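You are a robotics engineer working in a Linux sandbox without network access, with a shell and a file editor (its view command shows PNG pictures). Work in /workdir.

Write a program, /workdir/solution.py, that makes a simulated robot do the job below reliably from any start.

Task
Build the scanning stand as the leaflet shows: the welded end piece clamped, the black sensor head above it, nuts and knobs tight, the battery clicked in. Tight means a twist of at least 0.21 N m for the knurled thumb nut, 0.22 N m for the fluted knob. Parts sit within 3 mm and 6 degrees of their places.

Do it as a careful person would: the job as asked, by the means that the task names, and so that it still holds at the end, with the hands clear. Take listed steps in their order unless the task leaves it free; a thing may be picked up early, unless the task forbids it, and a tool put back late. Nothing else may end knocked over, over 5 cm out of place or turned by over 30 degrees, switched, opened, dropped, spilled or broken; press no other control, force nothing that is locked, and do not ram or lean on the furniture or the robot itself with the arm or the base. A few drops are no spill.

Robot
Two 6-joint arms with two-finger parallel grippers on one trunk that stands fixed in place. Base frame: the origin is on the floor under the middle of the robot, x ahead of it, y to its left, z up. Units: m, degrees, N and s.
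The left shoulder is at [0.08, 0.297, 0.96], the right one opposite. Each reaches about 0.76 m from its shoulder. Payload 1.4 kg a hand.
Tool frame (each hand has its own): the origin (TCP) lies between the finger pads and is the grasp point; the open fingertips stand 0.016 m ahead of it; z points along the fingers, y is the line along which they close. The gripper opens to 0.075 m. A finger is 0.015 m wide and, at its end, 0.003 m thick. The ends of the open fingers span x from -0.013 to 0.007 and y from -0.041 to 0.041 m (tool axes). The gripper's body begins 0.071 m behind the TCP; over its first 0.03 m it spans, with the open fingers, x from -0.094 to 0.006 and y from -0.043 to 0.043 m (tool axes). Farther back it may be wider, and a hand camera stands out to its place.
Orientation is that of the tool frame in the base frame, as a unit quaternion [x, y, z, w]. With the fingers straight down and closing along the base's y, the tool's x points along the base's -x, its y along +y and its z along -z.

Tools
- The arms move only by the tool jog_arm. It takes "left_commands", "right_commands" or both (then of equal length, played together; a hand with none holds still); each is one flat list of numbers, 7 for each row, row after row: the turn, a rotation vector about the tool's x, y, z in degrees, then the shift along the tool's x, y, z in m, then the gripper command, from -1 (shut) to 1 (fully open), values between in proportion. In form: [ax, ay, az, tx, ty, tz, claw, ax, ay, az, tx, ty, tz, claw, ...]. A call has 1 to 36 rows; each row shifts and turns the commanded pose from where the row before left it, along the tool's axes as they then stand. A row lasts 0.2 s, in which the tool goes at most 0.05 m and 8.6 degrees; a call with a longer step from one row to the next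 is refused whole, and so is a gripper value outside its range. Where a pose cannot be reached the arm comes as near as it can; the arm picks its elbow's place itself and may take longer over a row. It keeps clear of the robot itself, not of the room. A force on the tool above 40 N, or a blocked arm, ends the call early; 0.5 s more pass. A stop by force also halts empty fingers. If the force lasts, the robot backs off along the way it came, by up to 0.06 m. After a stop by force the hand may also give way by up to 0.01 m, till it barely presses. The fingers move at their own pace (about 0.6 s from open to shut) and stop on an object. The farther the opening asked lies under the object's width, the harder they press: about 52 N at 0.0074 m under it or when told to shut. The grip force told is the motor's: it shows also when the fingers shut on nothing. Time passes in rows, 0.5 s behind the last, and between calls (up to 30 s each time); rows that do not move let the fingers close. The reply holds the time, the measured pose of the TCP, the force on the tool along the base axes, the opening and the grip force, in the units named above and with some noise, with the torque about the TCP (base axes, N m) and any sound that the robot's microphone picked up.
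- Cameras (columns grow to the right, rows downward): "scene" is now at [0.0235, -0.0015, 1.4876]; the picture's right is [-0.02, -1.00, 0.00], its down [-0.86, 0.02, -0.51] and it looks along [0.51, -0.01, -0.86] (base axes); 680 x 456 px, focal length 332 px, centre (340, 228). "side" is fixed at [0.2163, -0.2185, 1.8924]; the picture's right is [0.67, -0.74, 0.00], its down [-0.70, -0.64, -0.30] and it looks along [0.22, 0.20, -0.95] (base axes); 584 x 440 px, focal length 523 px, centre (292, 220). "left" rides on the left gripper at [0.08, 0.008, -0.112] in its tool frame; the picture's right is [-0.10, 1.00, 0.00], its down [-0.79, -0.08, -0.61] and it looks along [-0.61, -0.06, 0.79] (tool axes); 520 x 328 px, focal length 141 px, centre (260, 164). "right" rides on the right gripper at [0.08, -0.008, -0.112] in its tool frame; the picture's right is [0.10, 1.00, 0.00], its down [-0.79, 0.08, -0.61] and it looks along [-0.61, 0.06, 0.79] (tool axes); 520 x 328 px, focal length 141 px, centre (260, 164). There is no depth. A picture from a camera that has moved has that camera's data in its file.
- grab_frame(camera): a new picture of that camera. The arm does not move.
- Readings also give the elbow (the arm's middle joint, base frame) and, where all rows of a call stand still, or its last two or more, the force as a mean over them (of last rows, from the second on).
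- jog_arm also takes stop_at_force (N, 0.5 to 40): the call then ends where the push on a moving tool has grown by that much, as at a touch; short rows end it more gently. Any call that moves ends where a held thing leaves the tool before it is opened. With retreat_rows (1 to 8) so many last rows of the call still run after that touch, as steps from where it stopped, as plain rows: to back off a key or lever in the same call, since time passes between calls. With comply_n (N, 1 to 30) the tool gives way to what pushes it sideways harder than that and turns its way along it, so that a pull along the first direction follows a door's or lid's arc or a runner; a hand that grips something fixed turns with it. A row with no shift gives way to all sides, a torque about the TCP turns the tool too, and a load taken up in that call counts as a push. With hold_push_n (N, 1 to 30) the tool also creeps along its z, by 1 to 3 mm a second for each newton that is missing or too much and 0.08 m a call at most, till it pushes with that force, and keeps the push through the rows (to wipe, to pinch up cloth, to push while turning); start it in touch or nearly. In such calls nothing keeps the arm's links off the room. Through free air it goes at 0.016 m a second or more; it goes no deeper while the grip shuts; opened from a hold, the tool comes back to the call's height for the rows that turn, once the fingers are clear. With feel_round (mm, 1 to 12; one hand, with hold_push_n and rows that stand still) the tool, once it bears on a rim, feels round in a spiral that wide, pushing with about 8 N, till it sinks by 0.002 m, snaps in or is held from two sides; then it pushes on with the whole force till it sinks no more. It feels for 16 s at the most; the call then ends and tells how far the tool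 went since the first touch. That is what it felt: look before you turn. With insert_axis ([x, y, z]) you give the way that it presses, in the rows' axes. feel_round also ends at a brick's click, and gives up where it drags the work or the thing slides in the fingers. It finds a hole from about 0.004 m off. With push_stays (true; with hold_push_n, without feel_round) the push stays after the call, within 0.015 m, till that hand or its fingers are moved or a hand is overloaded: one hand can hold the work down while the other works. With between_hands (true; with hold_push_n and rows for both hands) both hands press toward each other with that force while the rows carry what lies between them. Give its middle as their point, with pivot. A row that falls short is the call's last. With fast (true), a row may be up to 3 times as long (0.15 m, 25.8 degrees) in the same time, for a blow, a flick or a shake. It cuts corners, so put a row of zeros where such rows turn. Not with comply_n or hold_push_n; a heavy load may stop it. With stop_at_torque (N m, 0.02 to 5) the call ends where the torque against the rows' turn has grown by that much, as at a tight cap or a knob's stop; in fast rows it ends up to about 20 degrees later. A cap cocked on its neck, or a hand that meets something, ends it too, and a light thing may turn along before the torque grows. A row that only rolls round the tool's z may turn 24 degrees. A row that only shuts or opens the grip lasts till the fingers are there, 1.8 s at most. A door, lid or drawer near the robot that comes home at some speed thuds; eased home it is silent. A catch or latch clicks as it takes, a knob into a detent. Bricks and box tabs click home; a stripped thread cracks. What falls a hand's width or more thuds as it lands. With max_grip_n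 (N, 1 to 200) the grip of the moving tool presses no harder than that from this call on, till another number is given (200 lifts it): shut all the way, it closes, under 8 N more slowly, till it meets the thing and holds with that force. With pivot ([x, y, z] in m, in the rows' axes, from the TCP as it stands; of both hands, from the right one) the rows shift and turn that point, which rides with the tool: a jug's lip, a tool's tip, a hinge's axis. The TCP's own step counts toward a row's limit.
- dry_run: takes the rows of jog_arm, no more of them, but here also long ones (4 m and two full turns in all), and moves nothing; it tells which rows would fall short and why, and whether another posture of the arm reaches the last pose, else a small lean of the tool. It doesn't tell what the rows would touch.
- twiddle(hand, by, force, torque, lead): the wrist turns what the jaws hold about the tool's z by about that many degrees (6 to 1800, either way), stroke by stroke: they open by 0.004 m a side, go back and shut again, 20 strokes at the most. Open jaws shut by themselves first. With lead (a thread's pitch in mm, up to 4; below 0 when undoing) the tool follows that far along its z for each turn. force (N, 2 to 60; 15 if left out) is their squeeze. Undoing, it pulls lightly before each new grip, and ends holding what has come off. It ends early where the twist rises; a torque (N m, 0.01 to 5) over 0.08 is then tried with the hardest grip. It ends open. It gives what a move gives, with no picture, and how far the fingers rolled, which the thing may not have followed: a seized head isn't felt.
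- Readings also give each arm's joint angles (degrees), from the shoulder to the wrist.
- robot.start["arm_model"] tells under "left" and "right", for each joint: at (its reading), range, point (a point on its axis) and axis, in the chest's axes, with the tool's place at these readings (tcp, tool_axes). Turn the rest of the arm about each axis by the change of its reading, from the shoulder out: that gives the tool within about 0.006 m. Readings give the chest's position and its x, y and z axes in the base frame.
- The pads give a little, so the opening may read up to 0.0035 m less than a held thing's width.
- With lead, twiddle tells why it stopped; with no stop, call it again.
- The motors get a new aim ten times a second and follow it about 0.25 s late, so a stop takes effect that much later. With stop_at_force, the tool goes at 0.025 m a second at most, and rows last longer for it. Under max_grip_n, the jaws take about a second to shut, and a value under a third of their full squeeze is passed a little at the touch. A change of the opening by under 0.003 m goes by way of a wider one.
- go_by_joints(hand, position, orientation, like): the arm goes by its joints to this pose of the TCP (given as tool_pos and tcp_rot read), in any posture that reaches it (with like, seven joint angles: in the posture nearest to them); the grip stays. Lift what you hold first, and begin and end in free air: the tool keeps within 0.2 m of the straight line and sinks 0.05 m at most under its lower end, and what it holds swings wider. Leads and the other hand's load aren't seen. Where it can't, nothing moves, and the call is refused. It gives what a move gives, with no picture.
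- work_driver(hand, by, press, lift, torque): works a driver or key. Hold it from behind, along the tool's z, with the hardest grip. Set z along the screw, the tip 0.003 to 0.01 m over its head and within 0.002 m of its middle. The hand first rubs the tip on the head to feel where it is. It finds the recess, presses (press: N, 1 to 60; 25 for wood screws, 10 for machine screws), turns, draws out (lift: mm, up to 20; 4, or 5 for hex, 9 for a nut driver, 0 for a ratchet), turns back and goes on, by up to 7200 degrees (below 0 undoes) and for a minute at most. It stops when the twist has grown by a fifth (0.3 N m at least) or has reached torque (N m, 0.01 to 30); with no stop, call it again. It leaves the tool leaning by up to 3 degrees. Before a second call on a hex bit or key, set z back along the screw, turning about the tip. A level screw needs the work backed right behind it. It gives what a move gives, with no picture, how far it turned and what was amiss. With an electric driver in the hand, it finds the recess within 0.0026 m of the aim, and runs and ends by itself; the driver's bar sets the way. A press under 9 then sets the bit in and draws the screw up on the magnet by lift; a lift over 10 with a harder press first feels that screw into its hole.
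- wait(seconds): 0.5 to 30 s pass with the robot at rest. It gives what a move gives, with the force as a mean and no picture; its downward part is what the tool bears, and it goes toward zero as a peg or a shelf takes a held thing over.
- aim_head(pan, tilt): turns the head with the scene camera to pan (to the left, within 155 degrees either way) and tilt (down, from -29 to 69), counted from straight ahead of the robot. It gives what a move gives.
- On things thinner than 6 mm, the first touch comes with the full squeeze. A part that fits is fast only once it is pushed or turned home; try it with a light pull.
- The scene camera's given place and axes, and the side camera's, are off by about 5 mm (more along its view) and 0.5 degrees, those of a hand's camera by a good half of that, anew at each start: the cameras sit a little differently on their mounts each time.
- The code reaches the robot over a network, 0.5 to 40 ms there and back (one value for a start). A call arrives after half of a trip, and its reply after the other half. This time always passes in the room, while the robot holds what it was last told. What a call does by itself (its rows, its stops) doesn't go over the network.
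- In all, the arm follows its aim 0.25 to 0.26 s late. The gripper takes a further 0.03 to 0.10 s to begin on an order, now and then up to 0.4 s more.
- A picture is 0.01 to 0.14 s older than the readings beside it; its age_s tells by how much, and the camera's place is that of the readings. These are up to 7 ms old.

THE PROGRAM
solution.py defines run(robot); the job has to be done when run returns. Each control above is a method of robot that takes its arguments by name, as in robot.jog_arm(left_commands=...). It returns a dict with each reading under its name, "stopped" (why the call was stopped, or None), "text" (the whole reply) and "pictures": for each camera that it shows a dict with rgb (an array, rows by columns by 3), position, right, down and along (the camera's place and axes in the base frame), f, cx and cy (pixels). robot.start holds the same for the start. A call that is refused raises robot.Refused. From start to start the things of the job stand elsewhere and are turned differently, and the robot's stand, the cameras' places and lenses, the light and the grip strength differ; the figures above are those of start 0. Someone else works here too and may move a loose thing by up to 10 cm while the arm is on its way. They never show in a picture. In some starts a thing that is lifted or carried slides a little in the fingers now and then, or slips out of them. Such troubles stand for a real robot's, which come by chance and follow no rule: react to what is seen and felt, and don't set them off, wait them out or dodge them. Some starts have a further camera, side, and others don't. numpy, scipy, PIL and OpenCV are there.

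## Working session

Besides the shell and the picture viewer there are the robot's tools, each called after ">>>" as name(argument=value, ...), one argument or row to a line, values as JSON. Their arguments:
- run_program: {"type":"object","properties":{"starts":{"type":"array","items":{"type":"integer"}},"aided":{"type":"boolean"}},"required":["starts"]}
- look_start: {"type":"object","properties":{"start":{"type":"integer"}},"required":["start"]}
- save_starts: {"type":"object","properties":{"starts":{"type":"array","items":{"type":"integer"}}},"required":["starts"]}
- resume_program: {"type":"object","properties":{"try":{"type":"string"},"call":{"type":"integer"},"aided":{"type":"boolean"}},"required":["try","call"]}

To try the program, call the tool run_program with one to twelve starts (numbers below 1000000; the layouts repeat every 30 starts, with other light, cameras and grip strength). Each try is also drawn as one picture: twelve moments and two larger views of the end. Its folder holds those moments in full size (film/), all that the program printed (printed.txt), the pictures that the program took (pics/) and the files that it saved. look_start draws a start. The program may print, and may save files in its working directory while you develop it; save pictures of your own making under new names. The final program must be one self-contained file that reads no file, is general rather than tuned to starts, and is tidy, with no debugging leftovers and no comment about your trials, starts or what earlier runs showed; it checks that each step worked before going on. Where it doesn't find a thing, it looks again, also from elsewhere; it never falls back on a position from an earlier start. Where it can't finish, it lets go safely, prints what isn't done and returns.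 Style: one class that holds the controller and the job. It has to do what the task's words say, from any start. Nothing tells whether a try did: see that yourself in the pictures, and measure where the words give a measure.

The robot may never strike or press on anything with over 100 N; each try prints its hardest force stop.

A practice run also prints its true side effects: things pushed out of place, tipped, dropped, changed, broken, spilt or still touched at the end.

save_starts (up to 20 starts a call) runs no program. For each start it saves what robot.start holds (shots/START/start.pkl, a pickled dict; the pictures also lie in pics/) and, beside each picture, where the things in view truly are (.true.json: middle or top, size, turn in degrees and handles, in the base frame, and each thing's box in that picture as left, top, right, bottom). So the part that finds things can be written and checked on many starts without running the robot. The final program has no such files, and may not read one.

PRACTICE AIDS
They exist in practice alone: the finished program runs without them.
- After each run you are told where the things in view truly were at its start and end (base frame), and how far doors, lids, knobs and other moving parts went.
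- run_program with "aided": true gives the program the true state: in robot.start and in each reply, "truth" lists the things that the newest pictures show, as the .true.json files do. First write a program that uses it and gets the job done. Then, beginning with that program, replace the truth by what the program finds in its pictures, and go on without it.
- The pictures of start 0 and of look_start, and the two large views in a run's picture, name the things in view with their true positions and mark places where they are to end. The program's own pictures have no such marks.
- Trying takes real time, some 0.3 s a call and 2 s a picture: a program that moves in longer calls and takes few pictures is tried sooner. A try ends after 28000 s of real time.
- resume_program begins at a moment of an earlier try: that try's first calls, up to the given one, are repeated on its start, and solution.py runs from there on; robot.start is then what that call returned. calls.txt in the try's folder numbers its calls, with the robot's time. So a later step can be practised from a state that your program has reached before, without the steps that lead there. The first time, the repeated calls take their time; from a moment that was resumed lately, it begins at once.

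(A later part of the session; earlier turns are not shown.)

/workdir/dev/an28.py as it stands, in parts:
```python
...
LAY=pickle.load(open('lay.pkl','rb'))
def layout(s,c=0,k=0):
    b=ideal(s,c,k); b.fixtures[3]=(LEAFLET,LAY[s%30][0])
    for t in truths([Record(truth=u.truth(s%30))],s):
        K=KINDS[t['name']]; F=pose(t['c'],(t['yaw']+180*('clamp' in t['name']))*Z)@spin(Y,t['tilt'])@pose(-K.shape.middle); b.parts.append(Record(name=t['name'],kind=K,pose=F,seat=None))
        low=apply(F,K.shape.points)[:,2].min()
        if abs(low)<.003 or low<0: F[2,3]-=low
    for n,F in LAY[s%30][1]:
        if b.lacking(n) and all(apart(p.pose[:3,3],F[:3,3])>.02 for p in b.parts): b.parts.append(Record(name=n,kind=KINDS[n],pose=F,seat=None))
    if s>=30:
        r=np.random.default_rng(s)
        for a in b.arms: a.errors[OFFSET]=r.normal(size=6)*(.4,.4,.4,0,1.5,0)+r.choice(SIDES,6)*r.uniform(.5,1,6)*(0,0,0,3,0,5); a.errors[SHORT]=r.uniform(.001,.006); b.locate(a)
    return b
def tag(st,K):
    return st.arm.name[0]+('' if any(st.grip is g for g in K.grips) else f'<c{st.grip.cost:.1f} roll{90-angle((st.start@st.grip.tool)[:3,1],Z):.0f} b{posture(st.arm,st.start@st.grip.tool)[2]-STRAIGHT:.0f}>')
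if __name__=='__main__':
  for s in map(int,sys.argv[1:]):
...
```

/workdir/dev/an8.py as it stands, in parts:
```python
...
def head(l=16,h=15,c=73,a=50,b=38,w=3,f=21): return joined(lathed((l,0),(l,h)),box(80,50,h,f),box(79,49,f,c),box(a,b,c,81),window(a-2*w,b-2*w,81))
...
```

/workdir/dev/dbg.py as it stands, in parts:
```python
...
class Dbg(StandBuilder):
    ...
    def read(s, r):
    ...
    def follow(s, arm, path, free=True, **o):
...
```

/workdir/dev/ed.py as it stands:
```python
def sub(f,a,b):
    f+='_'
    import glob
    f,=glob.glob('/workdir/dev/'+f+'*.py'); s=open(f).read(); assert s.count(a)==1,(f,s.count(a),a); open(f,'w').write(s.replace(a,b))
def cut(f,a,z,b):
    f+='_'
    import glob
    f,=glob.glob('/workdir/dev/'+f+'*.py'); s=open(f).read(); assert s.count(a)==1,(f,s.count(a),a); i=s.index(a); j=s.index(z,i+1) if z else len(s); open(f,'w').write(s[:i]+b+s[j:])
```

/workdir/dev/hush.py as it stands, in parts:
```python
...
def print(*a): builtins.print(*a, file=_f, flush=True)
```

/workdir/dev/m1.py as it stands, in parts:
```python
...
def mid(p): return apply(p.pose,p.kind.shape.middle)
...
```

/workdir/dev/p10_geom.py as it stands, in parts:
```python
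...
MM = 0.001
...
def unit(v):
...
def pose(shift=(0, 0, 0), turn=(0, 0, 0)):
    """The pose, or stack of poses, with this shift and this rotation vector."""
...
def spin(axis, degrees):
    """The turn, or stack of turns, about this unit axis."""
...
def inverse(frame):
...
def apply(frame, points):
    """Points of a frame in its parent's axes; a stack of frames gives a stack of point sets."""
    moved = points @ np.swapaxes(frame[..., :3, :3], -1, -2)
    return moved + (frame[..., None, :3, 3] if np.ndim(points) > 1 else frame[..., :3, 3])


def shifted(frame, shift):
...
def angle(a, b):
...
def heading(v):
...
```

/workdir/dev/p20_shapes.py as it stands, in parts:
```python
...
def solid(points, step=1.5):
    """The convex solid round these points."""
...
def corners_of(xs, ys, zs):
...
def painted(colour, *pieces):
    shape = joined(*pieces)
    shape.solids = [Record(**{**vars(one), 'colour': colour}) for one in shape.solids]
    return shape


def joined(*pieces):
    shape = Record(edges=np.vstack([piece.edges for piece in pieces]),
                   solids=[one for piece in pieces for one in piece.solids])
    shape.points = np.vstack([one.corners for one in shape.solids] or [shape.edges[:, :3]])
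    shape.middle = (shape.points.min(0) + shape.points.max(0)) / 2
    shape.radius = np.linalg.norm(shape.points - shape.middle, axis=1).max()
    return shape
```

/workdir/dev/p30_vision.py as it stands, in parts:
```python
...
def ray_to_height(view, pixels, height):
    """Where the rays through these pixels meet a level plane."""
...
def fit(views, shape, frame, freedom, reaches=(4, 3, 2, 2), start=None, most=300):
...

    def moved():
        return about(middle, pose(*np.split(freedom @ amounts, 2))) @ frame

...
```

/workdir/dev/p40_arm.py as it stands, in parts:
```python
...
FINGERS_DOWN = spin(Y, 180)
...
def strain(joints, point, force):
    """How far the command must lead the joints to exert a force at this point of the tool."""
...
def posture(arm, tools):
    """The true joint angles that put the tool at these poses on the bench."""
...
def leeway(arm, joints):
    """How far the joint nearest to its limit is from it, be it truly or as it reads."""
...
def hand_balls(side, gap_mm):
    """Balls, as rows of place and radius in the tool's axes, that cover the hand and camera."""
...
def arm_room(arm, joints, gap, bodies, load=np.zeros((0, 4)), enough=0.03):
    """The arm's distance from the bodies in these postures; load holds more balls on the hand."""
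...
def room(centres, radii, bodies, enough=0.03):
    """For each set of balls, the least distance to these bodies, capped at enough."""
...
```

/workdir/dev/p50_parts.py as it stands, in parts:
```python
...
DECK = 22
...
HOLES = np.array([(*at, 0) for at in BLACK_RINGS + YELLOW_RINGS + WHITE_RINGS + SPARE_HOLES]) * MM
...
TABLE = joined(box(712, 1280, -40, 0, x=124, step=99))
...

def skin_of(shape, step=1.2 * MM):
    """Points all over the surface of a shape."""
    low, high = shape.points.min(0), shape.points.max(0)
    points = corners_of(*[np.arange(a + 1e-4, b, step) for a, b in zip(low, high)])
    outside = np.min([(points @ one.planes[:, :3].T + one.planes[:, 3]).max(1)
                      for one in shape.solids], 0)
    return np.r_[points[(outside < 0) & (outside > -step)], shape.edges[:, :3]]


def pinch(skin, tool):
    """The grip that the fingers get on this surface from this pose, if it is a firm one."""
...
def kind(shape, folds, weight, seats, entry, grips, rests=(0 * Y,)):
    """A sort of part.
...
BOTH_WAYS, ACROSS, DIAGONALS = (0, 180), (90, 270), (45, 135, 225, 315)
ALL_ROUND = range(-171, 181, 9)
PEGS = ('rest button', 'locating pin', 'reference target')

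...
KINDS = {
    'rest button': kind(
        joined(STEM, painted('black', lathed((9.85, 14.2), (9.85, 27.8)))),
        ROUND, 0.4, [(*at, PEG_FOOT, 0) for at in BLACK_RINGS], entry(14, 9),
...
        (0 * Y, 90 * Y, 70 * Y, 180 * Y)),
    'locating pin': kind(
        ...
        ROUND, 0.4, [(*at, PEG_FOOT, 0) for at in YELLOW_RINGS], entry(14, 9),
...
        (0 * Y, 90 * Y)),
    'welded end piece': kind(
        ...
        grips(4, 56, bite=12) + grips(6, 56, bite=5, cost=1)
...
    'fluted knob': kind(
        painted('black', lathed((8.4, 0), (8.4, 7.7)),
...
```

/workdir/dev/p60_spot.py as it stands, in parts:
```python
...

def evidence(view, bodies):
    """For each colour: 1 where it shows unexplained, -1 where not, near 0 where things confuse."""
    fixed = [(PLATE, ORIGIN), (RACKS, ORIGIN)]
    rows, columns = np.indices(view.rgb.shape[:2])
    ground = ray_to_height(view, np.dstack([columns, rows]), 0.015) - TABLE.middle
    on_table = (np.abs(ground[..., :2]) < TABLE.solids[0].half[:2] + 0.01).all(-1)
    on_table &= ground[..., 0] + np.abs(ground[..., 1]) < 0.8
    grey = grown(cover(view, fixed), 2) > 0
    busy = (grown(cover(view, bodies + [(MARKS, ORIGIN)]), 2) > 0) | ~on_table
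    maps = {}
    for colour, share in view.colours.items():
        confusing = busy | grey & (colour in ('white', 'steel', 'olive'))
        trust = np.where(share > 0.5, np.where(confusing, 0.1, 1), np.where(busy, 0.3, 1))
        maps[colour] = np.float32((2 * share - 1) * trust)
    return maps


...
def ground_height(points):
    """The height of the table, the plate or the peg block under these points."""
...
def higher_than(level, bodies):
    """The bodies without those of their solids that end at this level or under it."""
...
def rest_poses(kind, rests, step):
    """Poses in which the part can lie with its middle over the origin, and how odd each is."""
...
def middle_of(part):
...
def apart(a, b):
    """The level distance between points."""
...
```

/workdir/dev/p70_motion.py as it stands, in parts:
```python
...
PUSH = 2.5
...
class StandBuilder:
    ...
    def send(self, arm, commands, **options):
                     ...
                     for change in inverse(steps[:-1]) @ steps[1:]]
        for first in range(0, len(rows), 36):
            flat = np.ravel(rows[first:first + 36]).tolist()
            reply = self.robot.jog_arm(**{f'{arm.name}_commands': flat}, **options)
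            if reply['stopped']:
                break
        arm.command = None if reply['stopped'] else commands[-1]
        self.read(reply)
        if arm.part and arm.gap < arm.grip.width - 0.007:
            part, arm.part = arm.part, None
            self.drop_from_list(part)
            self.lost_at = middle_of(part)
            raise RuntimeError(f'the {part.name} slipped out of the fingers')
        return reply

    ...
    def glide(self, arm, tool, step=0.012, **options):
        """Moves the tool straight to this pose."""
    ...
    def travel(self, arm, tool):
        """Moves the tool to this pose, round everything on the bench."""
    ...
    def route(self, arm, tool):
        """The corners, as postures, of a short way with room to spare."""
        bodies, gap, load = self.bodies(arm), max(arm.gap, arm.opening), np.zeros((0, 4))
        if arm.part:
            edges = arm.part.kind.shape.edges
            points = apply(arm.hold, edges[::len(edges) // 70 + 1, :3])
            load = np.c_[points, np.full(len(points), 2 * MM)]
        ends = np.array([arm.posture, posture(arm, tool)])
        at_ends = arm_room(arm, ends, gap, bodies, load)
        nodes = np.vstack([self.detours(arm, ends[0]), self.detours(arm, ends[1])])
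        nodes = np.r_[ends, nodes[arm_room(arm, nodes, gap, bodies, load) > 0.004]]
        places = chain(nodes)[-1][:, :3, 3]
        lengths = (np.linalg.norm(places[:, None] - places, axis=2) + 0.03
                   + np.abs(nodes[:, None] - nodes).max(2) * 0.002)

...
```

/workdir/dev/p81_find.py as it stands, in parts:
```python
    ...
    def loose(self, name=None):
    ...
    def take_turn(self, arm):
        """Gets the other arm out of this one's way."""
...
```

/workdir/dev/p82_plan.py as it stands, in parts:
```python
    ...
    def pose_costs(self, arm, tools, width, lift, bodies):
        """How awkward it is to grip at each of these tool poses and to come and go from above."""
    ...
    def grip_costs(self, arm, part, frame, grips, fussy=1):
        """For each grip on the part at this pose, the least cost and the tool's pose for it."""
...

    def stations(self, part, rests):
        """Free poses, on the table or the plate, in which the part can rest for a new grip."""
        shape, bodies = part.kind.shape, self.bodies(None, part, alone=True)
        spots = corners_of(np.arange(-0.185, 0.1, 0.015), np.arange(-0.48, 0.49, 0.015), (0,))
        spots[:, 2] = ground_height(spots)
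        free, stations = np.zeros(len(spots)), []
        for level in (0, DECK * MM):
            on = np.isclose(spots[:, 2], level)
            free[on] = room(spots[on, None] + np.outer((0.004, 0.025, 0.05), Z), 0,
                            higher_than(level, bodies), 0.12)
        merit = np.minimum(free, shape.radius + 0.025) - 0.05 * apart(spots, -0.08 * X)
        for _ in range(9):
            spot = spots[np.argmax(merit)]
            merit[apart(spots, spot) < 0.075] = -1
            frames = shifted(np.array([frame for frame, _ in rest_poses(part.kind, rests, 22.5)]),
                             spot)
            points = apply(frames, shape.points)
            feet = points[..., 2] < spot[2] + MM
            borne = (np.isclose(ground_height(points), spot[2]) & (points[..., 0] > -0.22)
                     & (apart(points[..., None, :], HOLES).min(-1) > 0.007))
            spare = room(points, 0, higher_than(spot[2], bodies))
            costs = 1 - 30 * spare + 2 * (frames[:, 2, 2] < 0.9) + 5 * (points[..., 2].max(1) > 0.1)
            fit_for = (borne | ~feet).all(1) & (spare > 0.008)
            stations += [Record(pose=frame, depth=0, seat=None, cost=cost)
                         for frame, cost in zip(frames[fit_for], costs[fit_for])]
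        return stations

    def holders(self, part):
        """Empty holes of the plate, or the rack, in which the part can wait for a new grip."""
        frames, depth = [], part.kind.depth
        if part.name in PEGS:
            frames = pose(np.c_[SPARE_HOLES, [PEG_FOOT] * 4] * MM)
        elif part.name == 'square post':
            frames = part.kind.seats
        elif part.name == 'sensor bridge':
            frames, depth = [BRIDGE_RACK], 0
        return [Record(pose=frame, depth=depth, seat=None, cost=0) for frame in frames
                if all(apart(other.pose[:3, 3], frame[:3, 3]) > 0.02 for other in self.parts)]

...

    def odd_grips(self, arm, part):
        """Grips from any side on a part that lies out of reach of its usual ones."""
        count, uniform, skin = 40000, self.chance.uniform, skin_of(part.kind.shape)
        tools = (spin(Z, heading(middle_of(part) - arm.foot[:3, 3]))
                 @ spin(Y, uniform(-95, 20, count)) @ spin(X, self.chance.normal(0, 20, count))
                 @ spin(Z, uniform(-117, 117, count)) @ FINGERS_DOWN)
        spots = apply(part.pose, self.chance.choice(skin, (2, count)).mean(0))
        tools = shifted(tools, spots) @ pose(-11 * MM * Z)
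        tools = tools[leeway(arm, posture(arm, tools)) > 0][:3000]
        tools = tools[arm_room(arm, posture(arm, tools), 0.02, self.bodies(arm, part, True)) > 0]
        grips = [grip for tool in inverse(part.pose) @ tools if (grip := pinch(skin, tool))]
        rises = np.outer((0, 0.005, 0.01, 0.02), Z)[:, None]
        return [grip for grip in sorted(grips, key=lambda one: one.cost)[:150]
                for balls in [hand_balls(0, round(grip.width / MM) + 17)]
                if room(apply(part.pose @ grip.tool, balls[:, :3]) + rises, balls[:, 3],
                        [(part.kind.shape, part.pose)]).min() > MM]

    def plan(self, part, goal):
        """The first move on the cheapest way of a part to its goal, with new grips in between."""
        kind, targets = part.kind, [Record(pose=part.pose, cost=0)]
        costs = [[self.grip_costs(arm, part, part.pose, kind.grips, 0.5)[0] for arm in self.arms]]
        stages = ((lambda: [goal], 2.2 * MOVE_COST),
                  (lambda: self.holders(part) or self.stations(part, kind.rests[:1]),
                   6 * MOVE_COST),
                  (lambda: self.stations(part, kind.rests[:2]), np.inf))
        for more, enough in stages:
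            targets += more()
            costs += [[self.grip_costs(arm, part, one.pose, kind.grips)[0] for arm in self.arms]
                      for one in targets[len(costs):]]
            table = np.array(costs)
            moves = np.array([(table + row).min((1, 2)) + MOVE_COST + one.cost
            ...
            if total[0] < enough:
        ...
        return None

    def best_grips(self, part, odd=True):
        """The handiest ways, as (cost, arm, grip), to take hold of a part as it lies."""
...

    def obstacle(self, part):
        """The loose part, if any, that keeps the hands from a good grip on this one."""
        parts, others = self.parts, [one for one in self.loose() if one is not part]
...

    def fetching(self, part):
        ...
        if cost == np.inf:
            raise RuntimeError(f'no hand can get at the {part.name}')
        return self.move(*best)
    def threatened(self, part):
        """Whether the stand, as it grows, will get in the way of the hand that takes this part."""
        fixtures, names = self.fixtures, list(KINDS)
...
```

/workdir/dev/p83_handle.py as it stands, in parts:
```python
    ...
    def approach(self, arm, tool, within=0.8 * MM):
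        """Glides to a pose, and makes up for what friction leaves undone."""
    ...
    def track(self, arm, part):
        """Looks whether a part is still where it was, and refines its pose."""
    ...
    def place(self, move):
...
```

```bash
cd /workdir/dev; python3 - <<'E'
s=open('an28.py').read(); i=s.index("    for n,F in LAY"); j=s.index("    if s>=30"); open('an28.py','w').write(s[:i]+s[j:])
E
cat > an38.py <<'E'
from an28 import *
C=[(0,297,312),(3,146,139),(4,-210,15),(4,128,-13),(5,201,309),(5,142,-2),(6,294,293),(15,258,289),(16,243,264),(17,197,324),(18,151,69),(19,-22,241),(19,254,284),(24,280,227),(26,328,-279),(27,277,252)]
for s,x,y in C[int(sys.argv[1])::2]:
    b=layout(s,0,.003); p=min(b.parts,key=lambda p:apart(mid(p),np.array([x,y,0])*MM)); t0=time.time()
    f=lambda: '%.1f/%.1f'%(b.best_grips(p,False)[0][0],b.best_grips(p)[0][0])
    o=f(); near=sorted([(round(apart(mid(q),mid(p))*1e3),q.name.split()[-1],(mid(q)[:2]*1e3).round().tolist()) for q in b.parts])[1:3]
    b.parts=[q for q in b.parts if 'post' not in q.name]; o+=' noposts '+f(); b.parts=[p]; o+=' alone '+f(); b.fixtures=b.fixtures[:1]; o+=' bare '+f()
    print(s,p.name,x,y,'r %.3f'%min(apart(a.foot[:3,3],mid(p)) for a in b.arms),'tilt %.0f'%angle(p.pose[:3,2],Z),o,near,f'{time.time()-t0:.0f}s',flush=True)
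E
export OMP_NUM_THREADS=1 OPENBLAS_NUM_THREADS=1; (timeout 480 python3 an38.py 0 > o3.txt &  timeout 480 python3 an38.py 1 > o5.txt; wait); sort -n o3.txt o5.txt
```

```text
0 strap clamp 297 312 r 0.719 tilt 21 inf/inf noposts inf/inf alone inf/inf bare inf/inf [(146, 'nut', [219.0, 436.0]), (164, 'pin', [152.0, 236.0])] 2s
3 rest button 146 139 r 0.590 tilt 180 inf/2.3 noposts inf/2.0 alone 3.2/2.0 bare 3.2/2.1 [(76, 'target', [120.0, 210.0]), (139, 'pin', [14.0, 183.0])] 7s
4 rest button -210 15 r 0.281 tilt 180 0.6/0.6 noposts 0.6/0.6 alone 0.6/0.6 bare 0.6/0.6 [(117, 'pin', [-202.0, 132.0]), (117, 'target', [-150.0, 115.0])] 11s
4 sensor bridge 128 -13 r 0.590 tilt 0 inf/inf noposts inf/inf alone inf/inf bare inf/inf [(281, 'head', [44.0, -281.0]), (294, 'nut', [-26.0, 238.0])] 7s
5 knurled thumb nut 142 -2 r 0.638 tilt 0 inf/2.0 noposts inf/2.3 alone inf/2.0 bare 1.0/1.0 [(121, 'button', [130.0, 118.0]), (252, 'target', [17.0, 217.0])] 6s
5 strap clamp 201 309 r 0.623 tilt 21 inf/inf noposts inf/3.8 alone inf/2.9 bare inf/2.8 [(91, 'post', [113.0, 286.0]), (97, 'post', [113.0, 350.0])] 3s
6 rest button 294 293 r 0.724 tilt 0 inf/inf noposts inf/3.2 alone inf/3.1 bare inf/3.1 [(130, 'nut', [169.0, 257.0]), (157, 'target', [172.0, 194.0])] 2s
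15 knurled thumb nut 258 289 r 0.731 tilt 0 inf/inf noposts inf/inf alone inf/inf bare inf/inf [(145, 'post', [113.0, 286.0]), (157, 'post', [113.0, 350.0])] 2s
16 rest button 243 264 r 0.666 tilt 0 inf/3.5 noposts 2.2/2.0 alone 0.7/0.7 bare 0.6/0.6 [(61, 'target', [195.0, 226.0]), (106, 'nut', [144.0, 227.0])] 4s
17 knurled thumb nut 197 324 r 0.620 tilt 0 inf/inf noposts 0.9/0.9 alone 0.9/0.9 bare 0.9/0.9 [(88, 'post', [113.0, 350.0]), (92, 'post', [113.0, 286.0])] 2s
18 knurled thumb nut 151 69 r 0.683 tilt 0 inf/4.5 noposts inf/inf alone inf/inf bare inf/3.0 [(220, 'post', [113.0, 286.0]), (229, 'pin', [43.0, 271.0])] 6s
19 knurled thumb nut 254 284 r 0.686 tilt 0 inf/inf noposts inf/inf alone inf/inf bare inf/3.0 [(98, 'pin', [163.0, 248.0]), (141, 'post', [113.0, 286.0])] 2s
19 rest button -22 241 r 0.430 tilt 180 0.6/0.6 noposts 0.6/0.6 alone 0.6/0.6 bare 0.6/0.6 [(128, 'button', [103.0, 215.0]), (134, 'clamp', [-19.0, 375.0])] 12s
24 rest button 280 227 r 0.706 tilt 0 inf/2.7 noposts inf/2.6 alone inf/2.4 bare inf/2.5 [(109, 'pin', [178.0, 264.0]), (177, 'post', [113.0, 286.0])] 3s
26 black sensor head 328 -279 r 0.754 tilt 0 inf/inf noposts inf/inf alone inf/inf bare inf/inf [(415, 'piece', [-76.0, -373.0]), (542, 'button', [88.0, 207.0])] 6s
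27 knurled thumb nut 277 252 r 0.714 tilt 0 inf/inf noposts inf/inf alone inf/inf bare inf/inf [(113, 'target', [210.0, 343.0]), (167, 'post', [113.0, 286.0])] 2s
```

```bash
cd /workdir/dev; python3 - <<'E'
from ed import *
sub('p50',"grips(25, 20, bite=6.5) + grips(21, 20, bite=4, cost=0.3, tilts=ALL_ROUND),\n        (0 * Y, 90 * Y, 70 * Y, 180 * Y)),","collar_grips(20), (0 * Y, 90 * Y, 70 * Y, 180 * Y)),")
sub('p50',"grips(25, 16, bite=6.5) + grips(21, 16, bite=3.5, cost=0.3, tilts=ALL_ROUND),\n        (0 * Y, 90 * Y)),","collar_grips(16), (0 * Y, 90 * Y)),")
sub('p50',"ALL_ROUND = range(-171, 181, 9)\n","")
sub('p50',"def skin_of(",'''def collar_grips(width):
    """Grips on the collar of a peg that stands, lies, or stands on its head."""
    return (grips(25, width, bite=6.5)
            + grips(23, width, bite=2, cost=0.3, tilts=(-54, -45, -36, 36, 45, 54))
            + grips(21, width, bite=4.5, cost=0.3, tilts=(-105, -90, -75, 75, 90, 105, 180))
            + grips(19, width, bite=2, cost=0.3, tilts=(-144, -135, -126, 126, 135, 144)))


def skin_of(''')
sub('p50',"+ grips(4, 56, xs=(-25, 25), bite=12, cost=3), (0 * X, 20 * X)),","+ grips(4, 56, xs=(-25, 25), bite=12, cost=3)\n        + grips(15, 4, (90,), (-44, 44), bite=1.5, cost=3.5)),")
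sub('p70',"arm.gap < arm.grip.width - 0.007","arm.gap < max(arm.grip.width - 0.007, MM)")
cut('p82','    def stations(','    def holders(','''    def stations(self, part, rests, count=9):
        """Free poses, on the table or the plate, in which the part can rest for a new grip."""
        shape, bodies = part.kind.shape, self.bodies(None, part, alone=True)
        spots = corners_of(np.arange(-0.185, 0.2, 0.015), np.arange(-0.54, 0.55, 0.015), (0,))
        spots[:, 2] = ground_height(spots)
        free, stations = np.zeros(len(spots)), []
        for level in (0, DECK * MM):
            on = np.isclose(spots[:, 2], level)
            free[on] = room(spots[on, None] + np.outer((0.004, 0.025, 0.05), Z), 0,
                            higher_than(level, bodies), 0.12)
        merit = np.minimum(free, shape.radius + 0.025) - 0.05 * apart(spots, -0.08 * X)
        for _ in range(count):
            spot = spots[np.argmax(merit)]
            merit[apart(spots, spot) < 0.075] = -1
            frames = shifted(np.array([frame for frame, _ in rest_poses(part.kind, rests, 22.5)]),
                             spot)
            points = apply(frames, shape.points)
            feet = points[..., 2] < spot[2] + MM
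            borne = (np.isclose(ground_height(points), spot[2]) & on_table(points, -0.012)
                     & (apart(points[..., None, :], HOLES).min(-1) > 0.007))
            spare = room(apply(frames, shape.marks), 0, higher_than(spot[2], bodies))
            costs = 1 - 30 * spare + 2 * (frames[:, 2, 2] < 0.9) + 5 * (points[..., 2].max(1) > 0.1)
            firm = (borne | ~feet).all(1) & (spare > 0.008)
            stations += [Record(pose=frame, depth=0, seat=None, cost=cost)
                         for frame, cost in zip(frames[firm], costs[firm])]
        return stations

''')
sub('p20',"    return shape\n\n\n","    shape.marks = shape.edges[::len(shape.edges) // 100 + 1, :3]\n    return shape\n\n\n") if 0 else None
sub('p20',"axis=1).max()\n    return shape\n",'''axis=1).max()
    shape.marks = shape.edges[::len(shape.edges) // 100 + 1, :3]
    return shape


def moved(shape, frame):
    directions = (shape.edges[:, 3:12].reshape(-1, 3) @ frame[:3, :3].T).reshape(-1, 9)
    return Record(edges=np.c_[apply(frame, shape.edges[:, :3]), directions, shape.edges[:, 12]],
                  solids=[solid(apply(frame, one.corners) / MM).solids[0] for one in shape.solids])
''')
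s=open('p30_vision.py').read().replace("def moved():","def current():").replace("moved()","current()"); open('p30_vision.py','w').write(s)
s=open('p10_geom.py').read().replace("moved = points","turned = points").replace("return moved +","return turned +"); open('p10_geom.py','w').write(s)
sub('p70',"""            edges = arm.part.kind.shape.edges
            points = apply(arm.hold, edges[::len(edges) // 70 + 1, :3])
""","""            points = apply(arm.hold, arm.part.kind.shape.marks)
""")
sub('p60',"""    ground = ray_to_height(view, np.dstack([columns, rows]), 0.015) - TABLE.middle
    on_table = (np.abs(ground[..., :2]) < TABLE.solids[0].half[:2] + 0.01).all(-1)
    on_table &= ground[..., 0] + np.abs(ground[..., 1]) < 0.8
""","""    beyond = ~on_table(ray_to_height(view, np.dstack([columns, rows]), 0.015), 0.01)
""")
sub('p60',"| ~on_table\n","| beyond\n")
sub('p60',"def evidence(",'''def on_table(points, margin):
    """Which points lie over the table, grown by the margin, short of its far corners."""
    off = (points - TABLE.middle)[..., :2]
    return ((np.abs(off) < TABLE.solids[0].half[:2] + margin).all(-1)
            & (off[..., 0] + np.abs(off[..., 1]) < 0.8))


def evidence(''')
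cut('p82','    def odd_grips(','    def plan(','')
cut('p82','    def best_grips(',None,'')
E
cat > p86_fetch.py <<'E'

    # -------------------------------------------------------- fetching

    def reaches(self, arm, part, spots, ahead):
        """Free tool poses of all sorts that have one of these spots so far ahead of the TCP."""
        count, uniform = 60000, self.chance.uniform
        tools = (spin(Z, heading(middle_of(part) - arm.foot[:3, 3]))
                 @ spin(Y, uniform(-95, 10, count)) @ spin(X, self.chance.normal(0, 20, count))
                 @ spin(Z, uniform(-117, 117, count)) @ FINGERS_DOWN)
        tools = shifted(tools, self.chance.choice(spots, (2, count)).mean(0)) @ pose(-ahead * Z)
        tools = tools[leeway(arm, posture(arm, tools)) > 0][:4000]
        return tools[arm_room(arm, posture(arm, tools), 0, self.bodies(arm, part, True)) > MM]

    def odd_grips(self, arm, part):
        """Grips from any side on a part that lies out of reach of its usual ones."""
        skin, rises = skin_of(part.kind.shape), np.outer((0, 0.005, 0.01, 0.02), Z)[:, None]
        tools = inverse(part.pose) @ self.reaches(arm, part, apply(part.pose, skin), 0.012)
        grips = [grip for tool in tools if (grip := pinch(skin, tool))]
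        return [grip for grip in sorted(grips, key=lambda one: one.cost)[:200]
                for balls in [hand_balls(0, round(grip.width / MM) + 17)]
                if room(apply(part.pose @ grip.tool, balls[:, :3]) + rises, balls[:, 3],
                        [(part.kind.shape, part.pose)]).min() > MM]

    def presses(self, arm, part):
        """Shut fingertips on a low part, so far beyond its middle that it slides without tipping."""
        skin, middle = apply(part.pose, skin_of(part.kind.shape)), middle_of(part)
        skin = skin[apart(skin, middle + 0.005 * unit(middle - arm.foot[:3, 3])) < 1.5 * MM]
        spot, back = skin[skin[:, 2].argmax()], inverse(part.pose)
        tools = self.reaches(arm, part, [spot + 2 * MM * Z], 0.015)
        tools = tools[angle(tools[:, :3, 2], -Z) < 72][:200] if spot[2] < 0.06 else []
        return [Record(width=0, cost=3.5, point=apply(back, spot), tool=back @ tool)
                for tool in tools]

    def best_grips(self, part, odd=True):
        """The ways, as (cost, arm, grip), to get hold of a part as it lies, the handiest first."""
        options = []
        for arm in self.arms:
            grips = part.kind.grips
            if odd:
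                grips = grips + self.odd_grips(arm, part) + self.presses(arm, part)
            costs = self.grip_costs(arm, part, part.pose, grips, 0)[0]
            options += [(cost, arm, grip) for cost, grip in zip(costs, grips)]
        return sorted(options, key=lambda one: one[0])

    def handiness(self, part, frame):
        """The cost of the best usual grip on the part at this pose."""
        return min(self.grip_costs(arm, part, frame, part.kind.grips, 0)[0].min()
                   for arm in self.arms)

    def obstacle(self, part):
        """The loose part, if any, that keeps the hands from a good grip on this one."""
        parts, others = self.parts, [one for one in self.loose() if one is not part]
        hindered = self.best_grips(part)[0][0]
        self.parts = [one for one in parts if one.seat is not None]
        cost, arm, grip = self.best_grips(part)[0]
        joints = posture(arm, self.grip_costs(arm, part, part.pose, [grip], 0)[1][0])
        self.parts = parts
        return next((one for one in others if cost < hindered - 2 and arm_room(
            arm, joints, grip.width + 0.01, [(one.kind.shape, one.pose)]) < 0.005), None)

    def threatened(self, part):
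        """Whether the stand, as it grows, will get in the way of the hand that takes this part."""
        fixtures, names = self.fixtures, list(KINDS)
        self.fixtures = fixtures + [(KINDS[name].shape, seat)
                                    for name in names[:names.index(part.name)]
                                    for seat in KINDS[name].seats]
        later = self.handiness(part, part.pose)
        if later > 3:
            later = self.best_grips(part)[0][0]
        self.fixtures = fixtures
        return later > 3 and self.best_grips(part)[0][0] < later - 2

    def lifting(self, part, options):
        """A move, with one of these grips, to a place beside the plate where the part is handy."""
        stations = [one for one in self.stations(part, part.kind.rests[:2], 30) + self.holders(part)
                    if not ground_height(one.pose[None, :3, 3])]
        for cost, arm, grip in [one for one in options if one[2].width and one[0] < np.inf][:8]:
            costs = [self.grip_costs(arm, part, one.pose, [grip], 0)[0][0] + one.cost
                     for one in stations]
            for k in np.argsort(costs)[:40]:
                if costs[k] < np.inf and self.handiness(part, stations[k].pose) < 2:
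                    return self.move(arm, part, grip, stations[k])
        return None

    def dragging(self, part, options):
        """The arm, its pose on the part and the slide over the table that bring it nearest."""
        lengths, choices = np.arange(0, 0.125, 0.008), []
        presses = [one for one in options if not one[2].width and one[0] < np.inf][:6]
        for cost, arm, grip in presses:
            bodies, tool = self.bodies(arm, part, alone=True), part.pose @ grip.tool
            for turn in heading(arm.foot[:3, 3] - middle_of(part)) + np.arange(-75, 76, 15):
                slides = np.outer(lengths, spin(Z, turn)[:3, 0])
                spare = room(apply(pose(slides) @ part.pose, part.kind.shape.marks), 0,
                             higher_than(0, bodies))
                free = (spare > min(spare[0], 0.012) - MM) & np.isfinite(
                    self.pose_costs(arm, pose(slides) @ tool, 0, 0.02, bodies))
                slide = slides[max(np.cumprod(free).sum() - 1, 0)]
                gain = (apart(middle_of(part), arm.foot[:3, 3])
                        - apart(middle_of(part) + slide, arm.foot[:3, 3]))
                if gain > 0.01:
                    choices.append((gain - 0.01 * cost, arm, grip, slide))
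        if not choices:
            raise RuntimeError(f'no hand can get at the {part.name}')
        return max(choices, key=lambda one: one[0])[1:]

    def drag(self, part, arm, grip, slide):
        """Draws a part over the table with the shut fingertips."""
        self.take_turn(arm)
        arm.opening = 0.03
        self.travel(arm, shifted(part.pose @ grip.tool, 0.035 * Z))
        self.track(arm, part)
        arm.opening, tool = 0, part.pose @ grip.tool
        self.approach(arm, shifted(tool, 0.006 * Z), 2 * MM)
        path = posture(arm, pose(np.outer(np.linspace(0, 1, 30), slide)) @ tool)
        path += strain(path, 0.016 * Z, -(PUSH + 1.5 * part.kind.weight) * Z)
        self.follow(arm, np.r_[path[:1], path[:1], path], free=False)
        part.pose = shifted(part.pose, slide)
        self.glide(arm, shifted(tool, slide + 0.03 * Z), step=0.005, free=False)

    def fetch(self, part):
        """Brings an awkward part nearer, or first takes away what is in the way."""
        obstacle = self.obstacle(part)
        if obstacle:
            part = self.inspect(obstacle)
        options = self.best_grips(part)
        move = self.lifting(part, options) if options[0][2].width else None
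        if move:
            self.pick(part, move)
            self.place(move)
        else:
            self.drag(part, *self.dragging(part, options))
E
python3 - <<'E'
s=open('/workdir/dev/an28.py').read()
s=s[:s.index("if __name__")]+'''def fake(b,out):
    def pick(p,m): out.append(p.name.split()[-1][:3]+'-'+tag(m,p.kind)); p.pose=m.end
    def drag(p,arm,grip,slide): out.append('drag%s'%(slide[:2]*1e3).round().tolist()); p.pose=shifted(p.pose,slide)
    b.pick=pick; b.place=lambda m:0; b.drag=drag; b.inspect=lambda p:p
def one(b,p,i,out):
    K=p.kind; goal=Record(pose=shifted(K.seats[i],K.thread*Z),depth=K.depth,seat=i,cost=0)
    if b.handiness(p,goal.pose)>99: return out.append('XSEAT '+p.name)
    for k in range(8):
        st=b.plan(p,goal)
        try: b.pick(p,st) if st else b.fetch(p)
        except RuntimeError as e: return out.append('X%s %s'%((mid(p)*1e3).round().tolist(),str(e)[-9:]))
        if st and st.seat is not None: return
    out.append('XLOOP')
if __name__=='__main__':
  for s in map(int,sys.argv[1:]):
    b=layout(s,0,.003); out=[]; t0=time.time(); fake(b,out)
    for p in b.loose():
        if b.threatened(p):
            out.append('EARLY')
            try: b.fetch(p)
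            except RuntimeError: out.append('X '+p.name)
    for n,K in KINDS.items():
        for i,F in enumerate(K.seats):
            if not b.loose(n): b.parts.append(Record(name=n,kind=K,pose=F,seat=i)); continue
            p=min(b.loose(n),key=lambda p:apart(mid(p),F[:3,3])); k=len(out); one(b,p,i,out)
            if len(out)<=k+2 and all(len(o)==5 for o in out[k:]): del out[k:]
            p.pose,p.seat=F,i
    print(s,f'{time.time()-t0:.0f}s',*out,flush=True)
'''
open('/workdir/dev/an28.py','w').write(s)
s=open('/workdir/dev/an38.py').read()
s=s[:s.index("    f=lambda")]+'''    out=[]; fake(b,out); one(b,p,len(p.kind.seats)//2,out); print(s,p.name,x,y,*out,f'{time.time()-t0:.0f}s',flush=True)
'''
open('/workdir/dev/an38.py','w').write(s)
E
export OMP_NUM_THREADS=1 OPENBLAS_NUM_THREADS=1; (timeout 550 python3 an38.py 0 > o3.txt &  timeout 550 python3 an38.py 1 > o5.txt; wait); sort -n o3.txt o5.txt
```

```text
0 strap clamp 297 312 pos-l drag[-28.0, 16.0] drag[-46.0, -14.0] cla-l<c3.0 roll-17 b40> cla-l 28s
3 rest button 146 139 but-l but-l 12s
4 rest button -210 15 but-l but-l 11s
4 sensor bridge 128 -13 bri-l 0s
5 knurled thumb nut 142 -2 nut-l<c1.4 roll-1 b40> nut-l 32s
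5 strap clamp 201 309 drag[-32.0, -0.0] pos-l pos-l cla-l cla-l 29s
6 rest button 294 293 pos-l but-l<c1.7 roll35 b27> but-l 35s
15 knurled thumb nut 258 289 pos-l drag[-38.0, -12.0] drag[-68.0, -43.0] nut-l<c1.7 roll1 b33> nut-l 80s
16 rest button 243 264 tar-l but-l 17s
17 knurled thumb nut 197 324 pos-l pos-l nut-l 42s
18 knurled thumb nut 151 69 drag[-34.0, 90.0] nut-l<c1.5 roll-0 b44> nut-l 66s
19 knurled thumb nut 254 284 pos-l drag[-28.0, 39.0] nut-l 40s
19 rest button -22 241 but-r but-r 13s
24 rest button 280 227 but-l<c1.9 roll-37 b32> but-r 18s
26 black sensor head 328 -279 X[328.0, -279.0, 40.0] nsor head 9s
27 knurled thumb nut 277 252 drag[-31.0, 7.0] drag[-27.0, -17.0] nut-l 45s
```

```bash
cd /workdir && ls dev && wc -l dev/p*.py
```

```text
an1.py
an10.py
an11.py
an12.py
an13.py
an14.py
an15.py
an16.py
an17.py
an18.py
an19.py
an2.py
an20.py
an21.py
an22.py
an23.py
an24.py
an25.py
an26.py
an27.py
an28.py
an29.py
an3.py
an30.py
an31.py
an32.py
an33.py
an34.py
an35.py
an36.py
an37.py
an38.py
an4.py
an5.py
an6.py
an7.py
an8.py
an9.py
avg.py
base0.py
build.sh
cal.pkl
dbg.py
e1.py
e10.py
e2.py
e3.py
e4.py
e5.py
e6.py
e7.py
e8.py
e9.py
ed.py
fake.py
hush.py
kin.pkl
lay.pkl
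leaf.py
m0.py
m1.py
o3.txt
o5.txt
o7.txt
p10_geom.py
p20_shapes.py
p30_vision.py
p40_arm.py
p50_parts.py
p60_spot.py
p70_motion.py
p80_calib.py
p81_find.py
p82_plan.py
p83_handle.py
p84_insert.py
p85_screw.py
p86_fetch.py
pl.py
st.py
u.py
   93 dev/p10_geom.py
   93 dev/p20_shapes.py
  209 dev/p30_vision.py
  204 dev/p40_arm.py
  178 dev/p50_parts.py
  190 dev/p60_spot.py
  240 dev/p70_motion.py
  116 dev/p80_calib.py
  137 dev/p81_find.py
   98 dev/p82_plan.py
   91 dev/p83_handle.py
   73 dev/p84_insert.py
   59 dev/p85_screw.py
  131 dev/p86_fetch.py
   11 dev/pl.py
 1923 total
```

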